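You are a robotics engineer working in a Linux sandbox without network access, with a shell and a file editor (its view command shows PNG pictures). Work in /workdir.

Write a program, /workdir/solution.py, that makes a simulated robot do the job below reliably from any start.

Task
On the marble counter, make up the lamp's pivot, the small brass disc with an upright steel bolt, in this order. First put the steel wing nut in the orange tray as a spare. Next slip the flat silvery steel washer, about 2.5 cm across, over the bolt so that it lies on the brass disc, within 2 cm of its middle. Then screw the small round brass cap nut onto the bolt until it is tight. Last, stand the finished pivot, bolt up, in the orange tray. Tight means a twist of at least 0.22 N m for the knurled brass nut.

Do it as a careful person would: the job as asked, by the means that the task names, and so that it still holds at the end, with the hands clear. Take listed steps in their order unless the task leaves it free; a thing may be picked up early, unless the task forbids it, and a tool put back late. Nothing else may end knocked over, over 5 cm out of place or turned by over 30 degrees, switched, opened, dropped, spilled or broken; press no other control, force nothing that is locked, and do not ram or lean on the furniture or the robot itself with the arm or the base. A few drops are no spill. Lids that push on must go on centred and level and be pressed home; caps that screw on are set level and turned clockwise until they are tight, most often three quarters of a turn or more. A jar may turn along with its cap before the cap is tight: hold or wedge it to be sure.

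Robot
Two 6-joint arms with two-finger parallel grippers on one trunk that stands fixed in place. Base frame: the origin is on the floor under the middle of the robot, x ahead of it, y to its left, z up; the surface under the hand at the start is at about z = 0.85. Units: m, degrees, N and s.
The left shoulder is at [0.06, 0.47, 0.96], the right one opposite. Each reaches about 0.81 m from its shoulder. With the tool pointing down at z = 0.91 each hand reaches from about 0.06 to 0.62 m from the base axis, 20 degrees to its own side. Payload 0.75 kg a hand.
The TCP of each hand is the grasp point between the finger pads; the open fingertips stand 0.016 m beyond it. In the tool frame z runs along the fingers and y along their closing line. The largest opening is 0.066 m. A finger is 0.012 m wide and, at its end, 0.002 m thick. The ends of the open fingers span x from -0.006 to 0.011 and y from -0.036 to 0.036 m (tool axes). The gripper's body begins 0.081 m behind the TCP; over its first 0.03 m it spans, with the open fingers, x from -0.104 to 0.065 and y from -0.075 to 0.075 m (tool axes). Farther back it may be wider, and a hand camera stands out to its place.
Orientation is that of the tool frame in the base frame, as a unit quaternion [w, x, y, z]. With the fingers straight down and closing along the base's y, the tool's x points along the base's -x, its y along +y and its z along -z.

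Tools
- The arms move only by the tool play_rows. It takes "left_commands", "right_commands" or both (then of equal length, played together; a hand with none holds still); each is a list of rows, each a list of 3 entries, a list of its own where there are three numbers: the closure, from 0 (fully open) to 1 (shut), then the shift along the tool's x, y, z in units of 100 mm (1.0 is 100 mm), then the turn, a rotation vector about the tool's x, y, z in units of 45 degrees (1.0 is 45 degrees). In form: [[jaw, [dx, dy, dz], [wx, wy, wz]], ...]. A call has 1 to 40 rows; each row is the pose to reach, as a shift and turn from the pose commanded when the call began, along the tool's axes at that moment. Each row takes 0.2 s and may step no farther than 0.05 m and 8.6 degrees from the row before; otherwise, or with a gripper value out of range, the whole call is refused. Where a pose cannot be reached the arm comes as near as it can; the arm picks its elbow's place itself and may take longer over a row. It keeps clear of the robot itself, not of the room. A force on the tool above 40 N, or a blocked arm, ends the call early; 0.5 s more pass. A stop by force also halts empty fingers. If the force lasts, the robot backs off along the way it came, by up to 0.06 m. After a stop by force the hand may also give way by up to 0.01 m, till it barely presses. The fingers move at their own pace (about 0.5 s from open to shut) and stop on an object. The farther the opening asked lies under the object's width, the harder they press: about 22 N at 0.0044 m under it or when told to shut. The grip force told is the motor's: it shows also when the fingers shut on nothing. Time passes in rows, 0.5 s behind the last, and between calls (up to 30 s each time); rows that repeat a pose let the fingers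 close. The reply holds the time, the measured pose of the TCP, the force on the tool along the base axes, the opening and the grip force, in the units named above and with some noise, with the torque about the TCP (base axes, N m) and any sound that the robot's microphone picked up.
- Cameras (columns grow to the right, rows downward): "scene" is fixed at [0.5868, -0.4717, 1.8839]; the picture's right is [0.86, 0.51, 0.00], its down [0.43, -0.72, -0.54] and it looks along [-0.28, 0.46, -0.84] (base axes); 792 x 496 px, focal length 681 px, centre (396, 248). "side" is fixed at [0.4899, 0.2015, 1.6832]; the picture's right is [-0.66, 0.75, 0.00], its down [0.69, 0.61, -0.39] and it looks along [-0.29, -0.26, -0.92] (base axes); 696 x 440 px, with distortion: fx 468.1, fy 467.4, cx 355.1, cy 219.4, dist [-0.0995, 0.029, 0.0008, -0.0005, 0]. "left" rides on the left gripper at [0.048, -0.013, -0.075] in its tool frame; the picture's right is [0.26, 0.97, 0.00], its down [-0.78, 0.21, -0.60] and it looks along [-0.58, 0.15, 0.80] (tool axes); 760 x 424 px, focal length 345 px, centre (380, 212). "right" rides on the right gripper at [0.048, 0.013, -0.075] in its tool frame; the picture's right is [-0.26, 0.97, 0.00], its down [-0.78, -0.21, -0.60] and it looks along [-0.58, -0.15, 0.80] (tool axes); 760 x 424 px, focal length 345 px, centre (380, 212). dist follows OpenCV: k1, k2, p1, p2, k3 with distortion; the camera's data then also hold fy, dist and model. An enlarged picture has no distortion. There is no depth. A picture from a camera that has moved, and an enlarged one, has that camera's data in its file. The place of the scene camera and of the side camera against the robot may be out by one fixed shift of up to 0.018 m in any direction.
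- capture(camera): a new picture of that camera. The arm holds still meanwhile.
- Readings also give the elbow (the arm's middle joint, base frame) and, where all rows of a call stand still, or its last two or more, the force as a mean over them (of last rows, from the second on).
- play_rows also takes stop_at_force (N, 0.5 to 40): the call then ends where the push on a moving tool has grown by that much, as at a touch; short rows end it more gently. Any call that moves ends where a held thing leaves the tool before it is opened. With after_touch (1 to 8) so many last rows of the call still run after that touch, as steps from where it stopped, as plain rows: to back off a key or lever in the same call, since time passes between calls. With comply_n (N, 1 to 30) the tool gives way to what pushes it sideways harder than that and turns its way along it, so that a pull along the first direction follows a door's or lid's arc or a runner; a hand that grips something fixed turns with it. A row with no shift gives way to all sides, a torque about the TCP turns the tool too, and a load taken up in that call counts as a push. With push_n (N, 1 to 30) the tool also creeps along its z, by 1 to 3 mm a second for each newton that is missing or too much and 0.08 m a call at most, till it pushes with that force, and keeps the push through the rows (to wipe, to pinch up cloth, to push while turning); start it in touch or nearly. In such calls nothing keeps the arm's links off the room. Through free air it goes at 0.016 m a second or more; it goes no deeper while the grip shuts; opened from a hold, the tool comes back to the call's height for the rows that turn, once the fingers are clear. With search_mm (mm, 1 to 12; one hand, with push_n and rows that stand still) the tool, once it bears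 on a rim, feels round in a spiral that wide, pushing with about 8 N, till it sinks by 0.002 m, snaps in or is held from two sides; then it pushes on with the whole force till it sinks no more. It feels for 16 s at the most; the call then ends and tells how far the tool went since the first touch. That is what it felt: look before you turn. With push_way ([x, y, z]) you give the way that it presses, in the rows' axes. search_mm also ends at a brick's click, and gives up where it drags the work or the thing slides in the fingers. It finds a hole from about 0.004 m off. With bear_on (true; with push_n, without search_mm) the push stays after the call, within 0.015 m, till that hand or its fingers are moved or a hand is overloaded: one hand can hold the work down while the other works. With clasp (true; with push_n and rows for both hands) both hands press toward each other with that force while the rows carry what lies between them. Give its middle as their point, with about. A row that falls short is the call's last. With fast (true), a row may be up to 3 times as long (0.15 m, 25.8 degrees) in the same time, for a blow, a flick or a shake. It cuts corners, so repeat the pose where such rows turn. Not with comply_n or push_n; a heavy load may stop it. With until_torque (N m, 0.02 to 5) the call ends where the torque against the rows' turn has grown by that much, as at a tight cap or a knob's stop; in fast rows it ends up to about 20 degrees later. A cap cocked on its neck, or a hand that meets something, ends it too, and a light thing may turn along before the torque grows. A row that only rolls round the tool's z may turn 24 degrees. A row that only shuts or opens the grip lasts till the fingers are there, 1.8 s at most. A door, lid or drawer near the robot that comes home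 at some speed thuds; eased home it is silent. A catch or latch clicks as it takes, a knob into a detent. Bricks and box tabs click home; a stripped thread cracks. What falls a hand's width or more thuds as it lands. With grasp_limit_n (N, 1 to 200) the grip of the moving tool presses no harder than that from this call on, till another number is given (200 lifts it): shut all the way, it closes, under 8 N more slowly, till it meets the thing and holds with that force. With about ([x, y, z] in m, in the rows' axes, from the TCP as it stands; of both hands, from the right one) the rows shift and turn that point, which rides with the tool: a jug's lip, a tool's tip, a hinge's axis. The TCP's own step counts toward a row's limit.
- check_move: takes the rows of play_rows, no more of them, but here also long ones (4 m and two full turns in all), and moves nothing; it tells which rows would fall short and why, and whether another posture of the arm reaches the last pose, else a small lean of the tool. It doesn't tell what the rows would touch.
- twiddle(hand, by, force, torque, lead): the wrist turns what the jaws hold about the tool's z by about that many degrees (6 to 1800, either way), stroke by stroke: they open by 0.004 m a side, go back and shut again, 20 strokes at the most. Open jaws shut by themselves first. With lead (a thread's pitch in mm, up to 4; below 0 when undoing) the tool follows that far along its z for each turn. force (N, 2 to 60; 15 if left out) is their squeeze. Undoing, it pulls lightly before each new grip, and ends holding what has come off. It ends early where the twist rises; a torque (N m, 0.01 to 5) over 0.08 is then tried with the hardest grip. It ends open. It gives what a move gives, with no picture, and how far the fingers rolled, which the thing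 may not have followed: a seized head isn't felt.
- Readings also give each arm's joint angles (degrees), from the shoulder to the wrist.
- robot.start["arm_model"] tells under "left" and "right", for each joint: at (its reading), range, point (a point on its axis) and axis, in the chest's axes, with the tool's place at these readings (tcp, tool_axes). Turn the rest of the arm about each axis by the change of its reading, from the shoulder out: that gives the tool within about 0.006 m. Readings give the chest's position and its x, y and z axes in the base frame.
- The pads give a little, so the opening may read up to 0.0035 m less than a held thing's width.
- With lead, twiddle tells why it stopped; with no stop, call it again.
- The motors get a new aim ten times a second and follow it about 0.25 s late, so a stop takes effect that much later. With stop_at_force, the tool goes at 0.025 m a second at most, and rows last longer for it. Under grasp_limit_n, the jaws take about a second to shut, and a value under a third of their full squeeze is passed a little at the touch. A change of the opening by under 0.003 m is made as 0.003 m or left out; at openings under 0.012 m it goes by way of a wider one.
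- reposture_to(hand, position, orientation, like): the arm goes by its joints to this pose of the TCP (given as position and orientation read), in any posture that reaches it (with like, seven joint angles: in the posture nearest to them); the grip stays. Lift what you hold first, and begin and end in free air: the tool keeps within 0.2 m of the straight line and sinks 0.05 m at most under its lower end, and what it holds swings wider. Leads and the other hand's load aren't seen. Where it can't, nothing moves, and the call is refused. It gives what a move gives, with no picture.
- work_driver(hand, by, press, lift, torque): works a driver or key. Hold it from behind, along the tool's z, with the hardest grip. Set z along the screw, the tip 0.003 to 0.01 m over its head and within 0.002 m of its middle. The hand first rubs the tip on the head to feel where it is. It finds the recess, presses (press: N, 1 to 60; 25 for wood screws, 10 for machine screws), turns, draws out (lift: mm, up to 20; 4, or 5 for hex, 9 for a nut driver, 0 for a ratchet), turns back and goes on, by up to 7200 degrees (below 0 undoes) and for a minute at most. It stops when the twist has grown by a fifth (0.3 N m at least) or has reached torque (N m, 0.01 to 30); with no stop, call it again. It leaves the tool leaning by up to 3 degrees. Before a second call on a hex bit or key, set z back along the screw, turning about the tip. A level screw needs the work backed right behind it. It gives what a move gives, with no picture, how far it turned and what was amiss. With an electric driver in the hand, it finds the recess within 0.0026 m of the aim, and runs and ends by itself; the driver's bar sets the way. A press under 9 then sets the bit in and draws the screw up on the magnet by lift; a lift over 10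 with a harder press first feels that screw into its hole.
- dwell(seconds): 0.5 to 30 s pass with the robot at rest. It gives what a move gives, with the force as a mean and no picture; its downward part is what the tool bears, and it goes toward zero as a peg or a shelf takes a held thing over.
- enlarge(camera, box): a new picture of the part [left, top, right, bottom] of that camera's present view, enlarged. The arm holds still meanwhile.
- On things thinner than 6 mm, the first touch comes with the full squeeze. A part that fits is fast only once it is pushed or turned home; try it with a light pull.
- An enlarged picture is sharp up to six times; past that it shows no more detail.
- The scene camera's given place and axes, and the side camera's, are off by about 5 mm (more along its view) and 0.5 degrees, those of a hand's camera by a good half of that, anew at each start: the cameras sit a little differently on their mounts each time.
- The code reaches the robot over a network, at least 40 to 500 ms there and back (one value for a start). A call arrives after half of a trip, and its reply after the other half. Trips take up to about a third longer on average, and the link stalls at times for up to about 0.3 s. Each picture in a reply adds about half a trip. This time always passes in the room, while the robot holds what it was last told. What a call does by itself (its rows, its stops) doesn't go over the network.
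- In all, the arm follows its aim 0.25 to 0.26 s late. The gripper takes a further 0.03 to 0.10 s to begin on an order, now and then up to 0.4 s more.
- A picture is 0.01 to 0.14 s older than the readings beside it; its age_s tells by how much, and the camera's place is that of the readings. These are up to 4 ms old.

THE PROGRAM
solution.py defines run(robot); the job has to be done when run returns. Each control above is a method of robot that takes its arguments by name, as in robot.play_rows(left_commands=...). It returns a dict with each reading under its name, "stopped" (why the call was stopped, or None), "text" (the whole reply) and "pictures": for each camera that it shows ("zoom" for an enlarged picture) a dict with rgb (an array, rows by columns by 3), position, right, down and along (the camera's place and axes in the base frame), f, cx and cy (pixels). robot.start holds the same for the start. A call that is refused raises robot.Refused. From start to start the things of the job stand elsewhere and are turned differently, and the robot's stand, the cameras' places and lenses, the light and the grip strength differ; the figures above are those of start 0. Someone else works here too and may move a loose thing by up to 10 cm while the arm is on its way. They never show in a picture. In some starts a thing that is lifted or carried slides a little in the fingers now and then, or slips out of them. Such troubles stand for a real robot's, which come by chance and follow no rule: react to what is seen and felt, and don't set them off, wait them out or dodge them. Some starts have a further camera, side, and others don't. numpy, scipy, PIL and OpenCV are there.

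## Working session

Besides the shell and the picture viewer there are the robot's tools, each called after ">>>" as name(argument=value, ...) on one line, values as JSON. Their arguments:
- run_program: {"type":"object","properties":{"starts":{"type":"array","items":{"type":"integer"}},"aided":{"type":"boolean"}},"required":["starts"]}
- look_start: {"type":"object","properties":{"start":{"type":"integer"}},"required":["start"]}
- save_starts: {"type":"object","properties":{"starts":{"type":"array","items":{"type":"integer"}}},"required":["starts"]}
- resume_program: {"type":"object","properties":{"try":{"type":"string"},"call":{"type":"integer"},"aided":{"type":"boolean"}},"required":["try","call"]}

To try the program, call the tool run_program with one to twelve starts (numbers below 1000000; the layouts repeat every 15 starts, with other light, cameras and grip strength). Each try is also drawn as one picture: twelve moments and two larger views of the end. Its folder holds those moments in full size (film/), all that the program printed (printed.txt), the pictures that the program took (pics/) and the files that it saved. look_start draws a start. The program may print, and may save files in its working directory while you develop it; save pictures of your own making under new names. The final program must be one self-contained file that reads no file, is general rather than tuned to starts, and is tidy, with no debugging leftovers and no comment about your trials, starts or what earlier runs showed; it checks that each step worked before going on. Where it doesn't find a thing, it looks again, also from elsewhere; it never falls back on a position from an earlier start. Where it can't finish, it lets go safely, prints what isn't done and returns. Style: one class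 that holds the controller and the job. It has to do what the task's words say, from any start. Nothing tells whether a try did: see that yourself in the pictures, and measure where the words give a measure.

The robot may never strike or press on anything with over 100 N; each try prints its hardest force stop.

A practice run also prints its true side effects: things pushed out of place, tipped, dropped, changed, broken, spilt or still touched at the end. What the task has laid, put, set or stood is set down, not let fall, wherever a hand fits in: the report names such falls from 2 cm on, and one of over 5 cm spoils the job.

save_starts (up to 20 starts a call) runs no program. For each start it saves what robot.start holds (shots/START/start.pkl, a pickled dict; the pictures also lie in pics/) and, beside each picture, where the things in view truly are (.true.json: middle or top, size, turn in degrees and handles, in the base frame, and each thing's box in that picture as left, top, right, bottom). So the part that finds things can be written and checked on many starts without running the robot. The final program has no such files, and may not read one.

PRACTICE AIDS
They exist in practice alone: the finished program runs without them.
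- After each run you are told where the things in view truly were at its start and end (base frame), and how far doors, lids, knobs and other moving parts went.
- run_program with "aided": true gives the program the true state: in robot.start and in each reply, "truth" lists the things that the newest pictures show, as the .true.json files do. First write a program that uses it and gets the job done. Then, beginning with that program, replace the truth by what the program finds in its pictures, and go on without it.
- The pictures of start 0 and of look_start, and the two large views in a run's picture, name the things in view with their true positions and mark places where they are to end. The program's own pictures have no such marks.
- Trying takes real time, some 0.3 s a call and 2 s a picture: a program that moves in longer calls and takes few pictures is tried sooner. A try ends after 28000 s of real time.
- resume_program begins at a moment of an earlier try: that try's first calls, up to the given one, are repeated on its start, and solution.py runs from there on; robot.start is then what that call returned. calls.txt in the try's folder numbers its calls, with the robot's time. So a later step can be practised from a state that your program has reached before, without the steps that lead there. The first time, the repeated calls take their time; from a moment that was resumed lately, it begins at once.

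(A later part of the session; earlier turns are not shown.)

```bash
cd /workdir && cat src/40_look.py src/50_handle.py
```

```text
    # ------------------------------------------------------------ looking

    def hand_view(self, hand, picture):
        read = camera_pose(picture) @ np.linalg.inv(self.read_mount[hand])
        return dict(view_of(picture, self.corrected(hand, read) @ self.mount[hand]), hand=hand, read=read)

    def learn_error(self, view):
        """Take the gap between a located view and its readings as that hand's present error."""
        hand, read = view["hand"], view["read"]
        true = view["T"] @ np.linalg.inv(self.mount[hand])
        self.error[hand] = pose(true[:3, :3] @ read[:3, :3].T, true[:3, 3] - read[:3, 3])

    def capture(self, hand):
        self.call("dwell", seconds=0.5)
        return self.call("capture", camera=hand)["pictures"][hand]

    def enlarge(self, hand, middle, zoom):
        rows, columns = self.first_pictures[hand]["rgb"].shape[:2]
        half = np.array([columns, rows]) / 2 / zoom
        middle = np.clip(middle, half, [columns, rows] - half)
        box = [int(round(value)) for value in np.r_[middle - half, middle + half]]
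        return self.call("enlarge", camera=hand, box=box)["pictures"]["zoom"]

    def tiles(self, hand):
        """Two enlarged pictures that cover the middle of a hand's view."""
        wide = self.first_pictures[hand]
        return [self.enlarge(hand, [wide["cx"], wide["cy"] * row], 2.0) for row in (0.5, 1.3)]

    def look(self, hand):
        """A view from a hand, which also tells where that hand truly is."""
        picture = self.capture(hand)
        self.read_mount[hand] = np.linalg.inv(self.read(hand)) @ camera_pose(picture)
        view = self.hand_view(hand, picture)
        if locate_camera(view, self.marble):
            self.learn_error(view)
        return view

    def close_up(self, view, point, span):
        """An enlarged view of what lies within span around a point of a hand's present view."""
        depth = (point - view["T"][:3, 3]) @ view["T"][:3, 2]
        zoom = view["rgb"].shape[0] * depth / (view["K"][0, 0] * span)
        if zoom < 1.3:
            return view
        return self.hand_view(view["hand"], self.enlarge(view["hand"], project(view, point), min(zoom, 6)))

    def find_mount(self, hand):
        """Measure how the camera sits against the fingertips; tell first how clearly they showed."""
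        wide = self.first_pictures[hand]
        picture = self.enlarge(hand, [wide["cx"], wide["cy"] - 0.16 * wide["f"]], 2.0)
        read_mount = np.linalg.inv(self.read(hand)) @ camera_pose(picture)
        mount, clear = mount_by_fingers(view_of(picture, read_mount), self.width(hand))
        return clear, read_mount, mount

    def survey(self):
        """Photograph the counter from both hands, map the marble and spot the things."""
        shots, mounts = [], {hand: [] for hand in HANDS}
        for hand, x, y, yaw in STATIONS:
            self.glide(hand, pose(pointing(yaw, -8), (x, y, 0.18)))
            shots.append((hand, self.capture(hand), self.tiles(hand)))
            mounts[hand].append(self.find_mount(hand))
        for hand in HANDS:
            _, self.read_mount[hand], self.mount[hand] = max(mounts[hand], key=lambda each: each[0])
        wides = tie_together([dict(self.hand_view(hand, wide), tiles=tiles) for hand, wide, tiles in shots])
        self.marble = mosaic(wides)
        views = []
        for wide in wides:
            self.learn_error(wide)
            views += [self.hand_view(wide["hand"], tile) for tile in wide["tiles"]]
        views = [view for view in views if locate_camera(view, self.marble)]
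        self.things = {}
        for name in RADIUS:
            self.things[name] = spot(name, views, functools.partial(self.likely, name))
        found = [frame for frame in self.things.values() if frame is not None]
        if len(found) < 3:
            raise RuntimeError("the counter does not show clearly")
        scale = true_scale(views, self.things)
        middle = np.mean([frame[:3, 3] for frame in found], axis=0)
        for frame in [view["T"] for view in wides + views] + found:
            frame[:3, 3] = middle + scale * (frame[:3, 3] - middle)
        self.area = cv2.convexHull(np.float32([frame[:2, 3] for frame in found]))
        self.marble = mosaic(wides + views)
        for wide in wides:
            self.learn_error(wide)

    def others(self, name):
        return [(other, frame) for other, frame in self.things.items() if other != name and frame is not None]

    def likely(self, name, place):
        """Whether a thing may be at that place: near where it was, within reach, and apart from the others."""
        near = np.linalg.norm((place - self.last_seen.get(name, place))[:2]) < 0.16
        return near and 0.2 < place[0] < 0.62 and -0.26 < place[1] < 0.34 and all(
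            np.linalg.norm((place - frame[:3, 3])[:2]) > 14 * MM for other, frame in self.others(name) if other != "tray")

    def level(self, name, place):
        """The height of what a thing stands on at that place."""
        heights = [0.0]
        for other, frame in self.others(name):
            x, y, _ = np.abs(carry(np.linalg.inv(frame), place))
            if other == "tray" and x < 56 * MM and y < 36 * MM:
                heights.append(TRAY_FLOOR)
            if other == "pivot" and np.hypot(x, y) < RADIUS["pivot"] and name != "tray":
                heights.append(frame[2, 3] + DISC_TOP)
        return max(heights)

    def lose(self, name, place):
        self.things[name], self.last_seen[name] = None, place

    def inspect(self, view, name, frame, slack):
        """A thing's pose near a frame by a close-up of a hand's present view, or None if it is not there."""
        close = self.close_up(view, frame[:3, 3], 2 * RADIUS[name] + 0.03)
        frame, quality, seen = refit(name, [close], frame, slack)
        return frame if quality > GOOD_FIT[name] - 0.1 or not seen else None

    def seek(self, views, name):
        """Spot a lost thing in a hand's present view and its enlarged parts."""
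        frame = spot(name, views, functools.partial(self.likely, name))
        if frame is not None:
            frame[2, 3] = self.level(name, frame[:3, 3])
            self.things[name] = self.inspect(views[0], name, frame, 5 * MM)

    def find(self, name):
        """If a thing is lost from sight, look for it from one place after another."""
        stations = sorted(STATIONS, key=lambda station: abs(station[2] - self.last_seen.get(name, MEETING)[1]))
        for (ahead, height), (hand, x, y, yaw) in itertools.product([(0, 0.18), (0.08, 0.14), (-0.05, 0.14)], stations):
            if self.things[name] is not None:
                return
            self.make_way(hand)
            self.opening[hand] = OPENING
            self.travel(hand, pose(pointing(yaw, -8), (x + ahead, y, height)))
            self.seek([self.look(hand)] + [self.hand_view(hand, tile) for tile in self.tiles(hand)], name)
        if self.things[name] is None:
            raise RuntimeError(f"the {name} is nowhere to be seen")

    def sight(self, view, name, slack=4 * MM):
        """Correct a thing's pose by a hand's present view, and make sure that it is still there."""
        expected = self.things[name]
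        self.things[name] = self.inspect(view, name, expected, slack)
        if self.things[name] is None:
            self.lose(name, expected[:3, 3])
            self.seek([view], name)
            raise RuntimeError(f"the {name} is not where it was expected")

    def feel_hold(self, hand):
        """Make sure that the fingers have not shut on nothing."""
        name = self.held[hand]
        if name and self.width(hand) < 5 * MM:
            self.held[hand] = None
            self.lose(name, carry(self.where(hand), TIP))
            raise RuntimeError(f"the {name} has slipped from the fingers")

    def sight_hold(self, view):
        """Measure how the carried thing lies in the fingers."""
        hand = view["hand"]
        self.feel_hold(hand)
        name, tool = self.held[hand], self.where(hand)
        pinch = upright(z=GRIPS[name].height * MM)
        solids = [solid - pinch[:3, 3] for solid in SHAPES[name]]
        close = self.close_up(view, (tool @ self.hold)[:3, 3], 2 * RADIUS[name] + 0.03)
        spread = np.array([4 * MM, 0, 6 * MM * (name != "washer"), 0, 15 * (name != "cap nut")])
        fits = [fit([close], solids, tool @ self.hold @ pinch, spread * part, tool[:3, :3]) for part in (0.3, 1)]
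        frame = max(fits, key=lambda each: each[1])[0]
        frame, quality, _ = fit([close], solids, frame, spread / 5 + [0, 0.7 * MM, 0, 0, 0], tool[:3, :3])
        if quality < GOOD_FIT[name] / 2:
            raise RuntimeError(f"the {name} does not sit well in the fingers")
        self.hold = np.linalg.inv(tool) @ frame @ np.linalg.inv(pinch)

    # ------------------------------------------------------------ choosing a way

    def strain(self, hand, tool):
        """How near to its limits a pose takes an arm: zero when easy, infinite when out of reach."""
        angles = self.angles(hand, tool)
        margins = np.array([angles["lift"] - 12, angles["bend"] - 26, angles["flex"] - 15, 115 - angles["flex"],
                            80 - angles["swivel"], 170 - abs(angles["roll"])])
        if margins.min() < 0:
            return np.inf
        return (np.maximum(1 - margins / 20, 0) ** 2).sum() + (angles["roll"] / 150) ** 2

    def gaps(self, name, points):
        """The distances from some points to each of the things other than the named one."""
        return np.array([room(points, BULKS[other], frame) for other, frame in self.others(name)] + [1.0])

    def effort(self, hand, name, tool):
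        """The strain of a tool pose, plus a price for bringing the open hand near to other things."""
        strain = self.strain(hand, tool)
        if strain == np.inf:
            return strain
        gaps = self.gaps(name, carry(tool, hand_points(hand, GRIPS[name].opening * MM)))
        return strain + 3 * (np.maximum(1 - gaps / (15 * MM), 0) ** 3).sum() if gaps.min() > MM else np.inf

    def easiest(self, hand, name, frames, hold):
        """The least effort with which a hand holds a thing at one of the poses or their like; and that pose."""
        yaws = range(0, 360, 180 if name == "wing nut" else 15)
        options = [frame @ upright(yaw=yaw) for frame in frames for yaw in yaws]
        efforts = [self.effort(hand, name, option @ np.linalg.inv(hold)) for option in options]
        return min(efforts), options[np.argmin(efforts)]

    def plan(self, name, start, goals, to_screw=False):
        """The best hand and lean for taking a thing from a start to one of the goals, or None."""
        ways = [("left", 0)] if to_screw else list(itertools.product(HANDS, range(-30, 41, 10)))
        efforts = {(hand, lean): (lean / 25) ** 2 + sum(self.easiest(hand, name, frames, grip_on(name, lean))[0]
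                                                        for frames in ([start], goals))
                   for hand, lean in ways if abs(lean) <= GRIPS[name].lean}
        best = min(efforts, key=efforts.get)
        return best if efforts[best] < np.inf else None

    def free_spots(self, name, near):
        """Poses on the bare counter among the things: first those near to a place and far from what is lost."""
        def distance(place):
            return np.linalg.norm(place - near) + 3 * sum(
                max(0.0, 0.15 - np.linalg.norm(place - last)) for other, last in self.last_seen.items()
                if self.things.get(other, 0) is None)

        places = [place for place in grid_places(np.mgrid[0:MAP_SIZE[0]:30, 0:MAP_SIZE[1]:30].reshape(2, -1).T, MAP_CORNER)
                  if cv2.pointPolygonTest(self.area, place[:2], True) > -0.01 and not self.level(name, place)
                  and self.gaps(name, [place]).min() > RADIUS[name] + 0.015]
        return [upright(*place, yaw) for place in sorted(places, key=distance)[:12]
                for yaw in ((0, 60, 120) if name == "wing nut" else (0,))]

    def aloft(self, hand, tool, rise=0.0):
        """A pose drawn back along the fingers by a rise, and leaned outward as far as the arm needs to reach it."""
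        tips = carry(tool, TIP)
        across = unit(np.cross(tips - self.arms[hand][0], UP))
        leaned = [turn(lean * across) @ tool[:3, :3] for lean in range(0, 40, 2)]
        options = [tips_at(tips + rise * axes[:, 2] / min(axes[2, 2], -0.5), axes) for axes in leaned]
        return next((option for option in options if self.strain(hand, option) < np.inf), options[0])

    def headroom(self, hand, tool):
        """How much higher a hand has to pass: well over everything when empty, just clear of it when loaded."""
        name = self.held[hand]
        if not name:
            return max(0.0, CLEAR_HEIGHT - carry(tool, TIP)[2])
        load = carry(self.hold, np.vstack(SHAPES[name]))
        points = carry(tool, np.vstack([hand_points(hand, GRIPS[name].width * MM), load]))
        unseen = max([box[5] * MM for other, frame in self.things.items() if frame is None for box in BULKS[other]] + [0])
        rise = max(0.0, unseen + 0.016 - points[:, 2].min())
        while self.gaps(name, points + rise * UP).min() < 0.014:
            rise += 0.004
        return rise

    # ------------------------------------------------------------ handling

    def travel(self, hand, goal):
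        """Rise and go across to a pose, or to a safe height over it."""
        start = self.where(hand)
        roll = self.angles(hand, goal)["roll"] - self.angles(hand, start)["roll"]
        route = [start] + path(start, goal, 0.0125, roll)
        leg, stride = (4, 0.015) if self.held[hand] else (12, 0.03)
        heights = maximum_filter1d([tool[2, 3] + self.headroom(hand, tool) for tool in route], 9)
        for k in [*range(0, len(route) - 1, leg), -1]:
            stop = self.aloft(hand, shifted(route[k], (heights[k] - route[k][2, 3]) * UP))
            if k or self.miss(hand, stop)[0][2] > 5 * MM:
                self.glide(hand, stop, stride if k else 0.012)
            lack = self.miss(hand, stop)[0][2]
            if lack > 6 * MM:
                self.nudge(hand, lack * UP)
            self.feel_hold(hand)

    def overlook(self, hand, tool):
        """Take the empty hand to where it looks down along its fingers at a tool pose; return the view."""
        self.travel(hand, self.aloft(hand, tool, CLEAR_HEIGHT - carry(tool, TIP)[2]))
        return self.look(hand)

    def park(self, hand):
        rest = tips_at(REST[hand], pointing(0))
        if np.linalg.norm(self.miss(hand, rest)[0]) > 0.05:
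            self.travel(hand, rest)

    def make_way(self, hand):
        self.park("left" if hand == "right" else "right")

    def reach_round(self, hand, name, hold, heights):
        """Lower the open fingers round a thing, with a look from each of the heights; return the height left."""
        grip = np.linalg.inv(hold)
        for height in heights:
            self.settle(hand, self.aloft(hand, self.things[name] @ grip, height), 1.5 * MM, 3 * MM)
            self.sight(self.look(hand), name)
        deeper = 3 * MM * (name == "washer")
        return self.alight(hand, shifted(self.things[name] @ grip, -deeper * UP), 6 * MM + deeper, 0.6 * MM) - deeper

    def pick(self, hand, name, lean):
        self.make_way(hand)
        hold = grip_on(name, lean)
        self.things[name] = self.easiest(hand, name, [self.things[name]], hold)[1]
        self.opening[hand] = GRIPS[name].opening * MM
        self.sight(self.overlook(hand, self.things[name] @ np.linalg.inv(hold)), name)
        if self.reach_round(hand, name, hold, (0.035, 0.012)) > 5 * MM:
            raise RuntimeError(f"the fingers met something over the {name}")
        self.set_opening(hand, 0.0)
        if self.width(hand) < 8 * MM:
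            raise RuntimeError(f"the fingers missed the {name}")
        self.held[hand], self.hold = name, hold

    def fetch(self, name, goals, to_screw=False):
        """Pick a thing up so that it can go to one of the goals, if need be by way of a free spot; return the hand."""
        start = self.things[name]
        way = self.plan(name, start, goals(start), to_screw)
        if way is None:
            stop = next((frame for frame in self.free_spots(name, MEETING if to_screw else MEETING * [1, 0, 0])
                         if self.plan(name, start, [frame]) and self.plan(name, frame, goals(frame), to_screw)), None)
            if stop is None:
                raise RuntimeError(f"the {name} is out of reach")
            self.put(self.fetch(name, lambda _: [stop]), [stop])
            return self.fetch(name, goals, to_screw)
        self.pick(way[0], name, way[1])
        return way[0]

    def hover(self, hand, goals, base=None):
        """Carry the held thing to over the easiest of the goals, given in a base thing's frame; return that goal."""
        origin = self.things.get(base, np.eye(4))
        effort, goal = self.easiest(hand, self.held[hand], [origin @ goal for goal in goals], self.hold)
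        if effort == np.inf:
            raise RuntimeError(f"the place for the {self.held[hand]} is out of reach")
        self.travel(hand, goal @ np.linalg.inv(self.hold))
        return np.linalg.inv(origin) @ goal

    def land(self, hand, goal, base=None):
        """Line the held thing up over the base's top and lower it to the goal; return the height left."""
        top = {"tray": TRAY_RIM, "pivot": BOLT_TOP, None: 0.0}[base] - goal[2, 3]
        for last in (False, True):
            view = self.look(hand)
            self.sight_hold(view)
            if base:
                self.sight(view, base)
            tool = self.things.get(base, np.eye(4)) @ goal @ np.linalg.inv(self.hold)
            if not last:
                self.settle(hand, shifted(tool, (top + 7 * MM) * UP), 1.2 * MM)
        entry = max(top - 4 * MM, 0.0)
        left = self.alight(hand, shifted(tool, entry * UP), top + 4 * MM - entry, 0.4 * MM if base else MM)
        return self.lower(hand, tool) if entry > MM else left

    def release(self, hand):
        """Open the fingers, lift them clear and return a view of where they were."""
        name, self.held[hand] = self.held[hand], None
        self.set_opening(hand, GRIPS[name].opening * MM if name else max(self.opening[hand], 44 * MM))
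        return self.overlook(hand, self.where(hand))

    def put(self, hand, goals, base=None):
        """Set the held thing down at one of the goals, and see that it stands there."""
        name = self.held[hand]
        goal = self.hover(hand, goals, base)
        if self.land(hand, goal, base) > 6 * MM:
            raise RuntimeError(f"the {name} caught on something on its way down")
        self.feel_hold(hand)
        frame = self.where(hand) @ self.hold
        self.things[name] = upright(*frame[:2, 3], self.level(name, frame[:3, 3]), heading(frame[:, 0]))
        view = self.release(hand)
        for each in filter(None, (base, name)):
            self.sight(view, each)

    def clear_hands(self):
        """Set down whatever is carried, and lift both hands clear."""
        for hand in HANDS:
            name = self.held[hand]
            if name:
                self.put(hand, self.free_spots(name, self.things[name][:3, 3])[:6])
            elif self.opening[hand] == 0 or self.headroom(hand, self.where(hand)) > 0.02:
                self.release(hand)
```

```bash
cd /workdir && cat src/60_job.py src/90_debug.py
```

```text
    # ------------------------------------------------------------ the steps

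    def offset(self, name, base):
        """Where a thing stands in another's frame."""
        return carry(np.linalg.inv(self.things[base]), self.things[name][:3, 3])

    def move(self, name, goals, base):
        """Take a thing to one of the goals, which are given in a base thing's frame."""
        self.find(base)
        self.find(name)
        self.put(self.fetch(name, lambda _: [self.things[base] @ goal for goal in goals]), goals, base)

    def stow_wing_nut(self):
        """Put the wing nut at one end of the tray, which leaves the other for the pivot."""
        self.move("wing nut", [upright(end * MM, 0, TRAY_FLOOR, yaw)
                               for end in (-32, 32) for yaw in range(45, 136, 15)], "tray")

    def ready_pivot(self):
        """Have the pivot stand where the left hand can work on it from straight above."""
        self.find("pivot")
        if not self.plan("cap nut", *self.screwing_place(self.things["pivot"]), to_screw=True):
            spots = [frame for frame in self.free_spots("pivot", MEETING)
                     if self.plan("cap nut", *self.screwing_place(frame), to_screw=True)][:3]
            if not spots:
                raise RuntimeError("there is no room to work on the pivot")
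            self.put(self.fetch("pivot", lambda _: spots), spots)

    @staticmethod
    def screwing_place(pivot):
        return pivot @ upright(z=BOLT_TOP + 0.03), [pivot @ upright(z=BOLT_TOP)]

    def lay_washer(self):
        self.ready_pivot()
        self.move("washer", [upright(z=DISC_TOP + 3 * MM)], "pivot")
        if np.linalg.norm(self.offset("washer", "pivot")[:2]) > 3 * MM:
            raise RuntimeError("the washer is not round the bolt")
        del self.things["washer"]

    def wrist_roll(self):
        return self.angles("left", self.where("left"))["roll"]

    def wind_back(self):
        """Roll the left wrist back to its stop; return by how much."""
        angle = -WRIST_STOP - self.wrist_roll()
        self.roll("left", angle)
        return angle

    def stroke(self, force):
        """Turn the gripped nut as far as the wrist goes, pressing the pivot down so that it stays."""
        self.press("left", force)
        self.roll("left", 2 * WRIST_STOP, PITCH, 8.0)
        self.press("left", -force)

    def start_nut(self):
        """Set the cap nut on the bolt and turn it until a light pull lifts the pivot along."""
        self.ready_pivot()
        self.find("cap nut")
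        entry = upright(z=BOLT_TOP - 4 * MM)
        self.fetch("cap nut", lambda _: [self.things["pivot"] @ entry], to_screw=True)
        for _ in range(3):
            goal = self.hover("left", [entry], "pivot")
            self.look("left")
            self.land("left", goal @ upright(yaw=-self.wind_back()), "pivot")
            self.stroke(6)
            seated = self.where("left")
            self.settle("left", shifted(seated, 8 * MM * UP), 2 * MM)
            view = self.look("left")
            lifted = self.where("left") @ np.linalg.inv(seated) @ self.things["pivot"]
            stays, follows = (refit("pivot", [view], frame, 1.5 * MM)[1] for frame in (self.things["pivot"], lifted))
            if follows > stays:
                self.lower("left", seated)
                self.held["left"] = None
                self.set_opening("left", GRIPS["cap nut"].opening * MM)
                del self.things["cap nut"]
                return
        raise RuntimeError("the cap nut does not take the thread")

    def nut_height(self, view):
        """How high the cap nut's foot stands on the bolt."""
        frame = self.things["pivot"] @ upright(z=(BOLT_TOP + THREAD_END) / 2)
        frame, quality, _ = fit([self.close_up(view, frame[:3, 3], 0.06)], SHAPES["cap nut"], frame, [0, 0, 8 * MM])
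        if quality < 0.3:
            raise RuntimeError("the cap nut does not show on the bolt")
        return frame[2, 3]

    def run_nut_down(self):
        """Turn the nut, stroke by stroke, until it has reached the end of the thread."""
        self.ready_pivot()
        self.opening["left"] = GRIPS["cap nut"].opening * MM
        if self.headroom("left", self.where("left")) < 0.02:
            self.make_way("left")
            self.travel("left", tips_at(self.things["pivot"][:3, 3], pointing(0)))
        force, before = 9, BOLT_TOP
        for _ in range(16):
            self.roll("left", -self.wrist_roll())
            view = self.look("left")
            self.sight(view, "pivot", 6 * MM)
            height = self.nut_height(view)
            if height > before - 0.5 * MM:
                if height < THREAD_END + 1.8 * MM:
                    return
                force = min(force + 2, 15)
            before = height
            yaw = heading(-self.where("left")[:, 0])
            self.things["pivot"] = upright(*self.things["pivot"][:3, 3], yaw)
            grip = upright(z=height - 2 * MM) @ np.linalg.inv(grip_on("cap nut"))
            shift, spin = self.miss("left", self.things["pivot"] @ grip)
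            if np.linalg.norm(shift[:2]) > 2 * MM or not -3.5 * MM < shift[2] < 6 * MM or np.linalg.norm(spin) > 2:
                self.reach_round("left", "pivot", np.linalg.inv(grip), (0.012,))
            self.wind_back()
            self.set_opening("left", 0.0)
            if self.width("left") < 20 * MM:
                raise RuntimeError("the fingers missed the cap nut")
            self.stroke(force)
            self.set_opening("left", GRIPS["cap nut"].opening * MM)
        raise RuntimeError("the cap nut does not run down")

    def offer(self, disc, shift, across):
        """Have the left hand bring the pivot to a shift from a pose."""
        self.settle("left", shifted(disc, shift) @ np.linalg.inv(self.hold), across, 1.5 * MM)
        self.feel_hold("left")

    def tighten(self):
        """Hold the disc by its rim in the right hand, and turn the nut with the left until it is tight."""
        self.ready_pivot()
        self.fetch("pivot", lambda start: [start], to_screw=True)
        away = heading(MEETING - self.arms["right"][0])
        jaws = pointing(away, 47)
        axis, forward = -jaws[:, 0], jaws[:, 2]
        disc = pose(pointing(away - 75, -43, away) @ self.hold[:3, :3], MEETING)
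        self.travel("left", shifted(disc, 0.03 * axis) @ np.linalg.inv(self.hold))
        self.sight_hold(self.look("left"))
        self.offer(disc, 0.03 * axis, 1.5 * MM)
        self.opening["right"] = OPENING
        self.travel("right", tips_at(MEETING - 0.07 * forward, jaws))
        try:
            for ahead in (-0.04, 0.0, 0.03):
                self.look("right")
                self.settle("right", tips_at(MEETING + ahead * forward, jaws), 2.5 * MM, 3 * MM)
            for above in (0.018, 0.009):
                self.sight_hold(self.look("left"))
                believed = self.where("left") @ self.hold
                seen, quality, _ = fit([self.look("right")], SHAPES["pivot"], believed, [5 * MM] * 3)
                if quality < GOOD_FIT["pivot"]:
                    raise RuntimeError("the disc does not show between the fingers")
                disc[:3, 3] = carry(self.where("right"), TIP + [2 * MM, 0, -0.03]) + (believed - seen)[:3, 3]
                self.offer(disc, above * axis, 0.4 * MM)
            self.offer(disc, 0 * axis, MM)
            self.offer(disc, 0.012 * forward, MM)
            self.set_opening("right", 0.0)
            if self.width("right") < 58 * MM:
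                raise RuntimeError("the fingers missed the disc's rim")
            twists = [TIGHT / 2]
            while sum(twist > TIGHT / 2 for twist in twists) < 12 and self.wrist_roll() < WRIST_STOP - 12:
                self.roll("left", 5.0 if twists[-1] > TIGHT / 3 else 12.0, pace=3.0)
                twists.append((np.array(self.state["left_wrist_torque"]) - self.state["right_wrist_torque"]) @ axis / 2)
        finally:
            self.set_opening("right", OPENING)
            for above in (0.0, 0.015, 0.03):
                self.offer(disc, above * axis, 2 * MM)
            self.settle("right", tips_at(MEETING - 0.07 * forward, jaws), 0.01, 0.01)
            self.park("right")
        print("Twist on the nut (N m):", np.round(twists, 2))
        self.clear_hands()
        return max(twists)

    def screw_nut(self):
        self.run_nut_down()
        if self.tighten() < TIGHT:
            raise RuntimeError("the cap nut is not tight yet")

    def stow_pivot(self):
        """Stand the pivot in the free end of the tray."""
        self.find("tray")
        end = np.sign(self.offset("wing nut", "tray")[0])
        self.move("pivot", [upright(-16 * MM * end, 0, TRAY_FLOOR)], "tray")

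    def withdraw(self):
        self.clear_hands()
        for hand in HANDS:
            self.park(hand)

    def attempt(self, step):
        """Do a step, starting afresh when it goes wrong; tell whether it worked."""
        for again in range(6):
            try:
                if again:
                    self.clear_hands()
                step()
                return True
            except (RuntimeError, self.robot.Refused) as trouble:
                print(f"Trouble: {trouble}.")
        return False

    def work(self):
        steps = [(self.survey, "find the things"),
                 (self.stow_wing_nut, "put the wing nut in the tray"),
                 (self.lay_washer, "slip the washer over the bolt"),
                 (self.start_nut, "start the cap nut on the bolt"),
                 (self.screw_nut, "screw the cap nut tight"),
                 (self.stow_pivot, "stand the pivot in the tray")]
        while steps and self.attempt(steps[0][0]):
            print(f"Done: {steps.pop(0)[1]}.")
        self.attempt(self.withdraw)
        for _, task in steps:
            print(f"Not done: {task}.")


def run(robot):
    PivotJob(robot).work()


import pickle, time as _time, traceback, io, os, builtins
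np.set_printoptions(precision=2, suppress=True, linewidth=220)
_LOG, _OUT, _FITS, _STATES, _DEPTH = [], [], [], {}, [0]
_T0 = _time.time()
_NAMES = {'tray': 'orange sponge dish', 'pivot': 'brass pivot disc', 'cap nut': 'knurled brass nut', 'washer': 'washer', 'wing nut': 'wing nut'}
def say(*a): _OUT.append('%d %s' % (len(_LOG) - 1, ' ' * _DEPTH[0]) + ' '.join(str(x) for x in a))
def print(*a): builtins.print(*a); say('##', *a)
def mm(v): return '(' + ' '.join('%.1f' % (x * 1000) for x in v) + ')'
def r1(v, d=1): return '(' + ' '.join('%.*f' % (d, x) for x in v) + ')'
def _strip(o): return dict(o, pictures={c: {k: v for k, v in p.items() if k != 'rgb'} for c, p in o['pictures'].items()})
_call = PivotJob.call
def _logged(self, tool, **k):
    if not _LOG: _LOG.append(('start', {}, _strip(self.robot.start)))
    o = _call(self, tool, **k); _LOG.append((tool, k, _strip(o)))
    for p in o['pictures'].values(): p['n'] = len(_LOG) - 1
    extra = [l for l in o['text'].split('\n') if not l.startswith(('clock', 'left_', 'right_', 'chest', 'left joints', 'right joints', 'taken', 'stops so far')) and 'times; it has' not in l]
    if extra: say('!!', tool, ' | '.join(extra)[:400])
    return o
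PivotJob.call = _logged
_view_of = view_of
def view_of(p, f): return dict(_view_of(p, f), n=p.get('n'))
_fit = fit
def fit(views, solids, frame, spread, plane=np.eye(3)):
    r = _fit(views, solids, frame, spread, plane)
    _FITS.append(dict(at=len(_LOG) - 1, views=[(v['n'], v['K'], v['T'].copy()) for v in views], solids=solids, frame=frame.copy(), spread=spread, plane=plane, result=(r[0].copy(),) + r[1:])); return r
_locate = locate_camera
def locate_camera(v, m):
    ok = _locate(v, m)
    if not ok: say('!! not located', v['n'])
    return ok
def truth(job, name):
    for t in job.state.get('truth', []):
        if t['name'] == _NAMES.get(name) and 'centre' in t: return '%s@%s t%d y%d' % (name[:3], r1((np.array(t['centre']) - [0, 0, .85]) * 1000, 0), t['tilt'], t['yaw'])
    return ''
def st(j, h):
    s = j.state; T = j.where(h)
    return '%s tips%s z%s r%.0f lag%s F%s w%.1f' % (h[0].upper(), mm(carry(T, TIP)), r1(np.degrees(np.arcsin(T[:2, 2]))), -s[h + '_joint angles'][6], r1((j.aim[h] - j.read(h))[:3, 3] * 1000, 0), r1(s[h + '_wrist_force'], 0), s[h + '_width'] * 1000)
def q(): return 'q%.2f/%.2f' % _FITS[-1]['result'][1:]
def _wrap(name, tell, before=None):
    f = getattr(PivotJob, name, None)
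    if f is None: return
    def g(j, *a, **k):
        n = len(_LOG)
        if before:
            say('>', name, before(j, *a), 't%.0f' % (_time.time() - _T0)); _DEPTH[0] += 1
            _STATES[max(n - 1, 0)] = pickle.dumps({k: v for k, v in j.__dict__.items() if k not in ('robot', 'state', 'marble', 'first_pictures')})
        r = 'RAISED'
        try:
            r = f(j, *a, **k); return r
        finally:
            if before: _DEPTH[0] -= 1
            try:
                if tell: say(name, 'x%d' % (len(_LOG) - n), tell(j, r, *a))
            except Exception as e: say(name, 'RAISED' if isinstance(r, str) else repr(e), q())
    setattr(PivotJob, name, g)
for _n in ('survey', 'stow_wing_nut', 'lay_washer', 'start_nut', 'run_nut_down', 'tighten', 'stow_pivot', 'withdraw', 'clear_hands', 'put', 'pick', 'find'):
    _wrap(_n, None, lambda j, *a: ' '.join(str(x) for x in a if isinstance(x, (str, int))))
_wrap('survey', lambda j, r: ' '.join('%s%s' % (n, mm(f[:2, 3]) if f is not None else None) for n, f in j.things.items()))
_wrap('travel', lambda j, r, h, g: st(j, h) + ' ' + truth(j, j.held[h]))
_wrap('settle', lambda j, r, h, g, *a: 'miss' + mm(j.miss(h, g)[0]) + ' ' + st(j, h))
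_wrap('lower', lambda j, r, h, g, *a: 'miss' + mm(j.miss(h, g)[0]) + ' ' + st(j, h) + ' ' + truth(j, j.held[h]))
_wrap('press', lambda j, r, h, f: '%g ' % f + st(j, h))
_wrap('set_opening', lambda j, r, h, o: st(j, h) + ' grip%.0f' % j.state[h + '_grip_force'])
_wrap('stroke', lambda j, r, *a: truth(j, 'cap nut') + ' ' + truth(j, 'pivot'))
_wrap('sight', lambda j, r, v, n, *a: '%s %s at%s moved%s %s' % (n, q(), mm(j.things[n][:2, 3]), mm((_FITS[-1]['result'][0] - _FITS[-1]['frame'])[:2, 3]), truth(j, n)) + (' ' + truth(j, 'cap nut') if n == 'pivot' and 'cap nut' not in j.things else ''))
_wrap('sight_hold', lambda j, r, v: '%s hold%s up%s %s' % (q(), mm(j.hold[:3, 3]), r1(np.degrees(np.arcsin(j.hold[:2, 2]))), truth(j, j.held[v['hand']])))
_wrap('nut_height', lambda j, r, v: '%s %.1f' % (q(), r * 1000))
def resume(robot, folder, n):
    j = PivotJob.__new__(PivotJob); d = pickle.load(open('/workdir/runs/%s/debug.pkl' % folder, 'rb'))
    j.__dict__.update(pickle.loads(d['states'][n]), robot=robot, state=robot.start, first_pictures=d['first'], marble=tuple(m.astype(np.float32) for m in d['marble'])); return j
def run(robot):
    j = None
    try:
        if 'experiment' in globals():
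            j = prepare(robot); experiment(j)
        else:
            j = PivotJob(robot); j.work()
    except Exception: print(traceback.format_exc())
    say('real time %.0f' % (_time.time() - _T0), 'clock', j and j.state['clock'])
    open('out.txt', 'w').write('\n'.join(_OUT) + '\n')
    pickle.dump(_LOG, open('log.pkl', 'wb'))
    pickle.dump(dict(fits=_FITS, states=_STATES, first=j.first_pictures, marble=j.marble and [m.astype(np.float16) for m in j.marble]), open('debug.pkl', 'wb'))
```

```bash
cd /workdir && ls runs | tail -30 && cat sec.sh ed.py two.py tq.py && ls runs/018_* | head -20
```

```text
012_start0
013_start3
014_start3
015_start3
016_start1
016_start10
016_start3
016_start6
017_start0
017_start1
017_start10
017_start2
017_start3
017_start5
017_start6
017_start8
018_start11
018_start12
018_start13
018_start14
018_start17
018_start21
018_start25
018_start4
018_start7
018_start9
019_start13
019_start21
020_start13
020_start21
# sec.sh run from to
awk -v a=$2 -v b=$3 '$1>=a && $1<=b' runs/$1/out.txt | cut -c1-${4:-190}
def sub(path, old, new):
    s=open(path).read(); assert s.count(old)==1, (path, s.count(old), old[:60]); open(path,'w').write(s.replace(old,new))
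def between(path, a, b, new):
    s=open(path).read(); assert s.count(a)==1,(path,s.count(a),a); i=s.index(a); j=s.index(b,i+1) if b else len(s); open(path,'w').write(s[:i]+new+s[j:])
import pickle,numpy as np,sys
np.set_printoptions(precision=1,suppress=True,linewidth=220)
run,a,b=sys.argv[1],int(sys.argv[2]),int(sys.argv[3]); step=int(sys.argv[4]) if len(sys.argv)>4 else 1
L=pickle.load(open(f'runs/{run}/log.pkl','rb'))
f=lambda v,d=0:'('+' '.join('%.*f'%(d,x) for x in v)+')'
for i in range(a,b+1,step):
    n,k,o=L[i]; T={t['name']:t for t in o.get('truth',[]) if 'centre' in t}; c=T.get('knurled brass nut')
    if 'left_position' in o: print(i,n[:4],'L' if 'left_commands' in k else 'R' if 'right_commands' in k else '-',*['%s%s F%s w%.1f'%(h[0],f((np.array(o[h+'_position'])-[0,0,.85])*1000,1),f(o[h+'_wrist_force']),o[h+'_width']*1000) for h in('left','right')],c and f((np.array(c['centre'])-[0,0,.85])*1000)+' t%d'%c['tilt'])
import pickle,numpy as np,sys
for run in sys.argv[1:]:
    L=pickle.load(open(f'runs/{run}/log.pkl','rb')); print(run,end=': ')
    for l in open(f'runs/{run}/out.txt'):
        if ' stroke x' in l:
            i=int(l.split()[0]); o=L[i-1][2]; T={t['name']:t for t in o.get('truth',[]) if 'centre' in t}
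            a,b=T.get('knurled brass nut'),T.get('brass pivot disc')
            print('%d z%.0f r%d p%d T%.2f/%.2f'%(i,(a['centre'][2]-.85)*1000,(a['yaw']-b['yaw'])%360,b['yaw'],L[i-2][2]['left_wrist_torque'][2],o['left_wrist_torque'][2]) if a and b else i,end='; ')
    print()
runs/018_start11:
calls.txt
debug.pkl
film
film.png
log.pkl
out.txt
pics
printed.txt
solution.py

runs/018_start12:
calls.txt
debug.pkl
film
film.png
log.pkl
out.txt
pics
printed.txt
```

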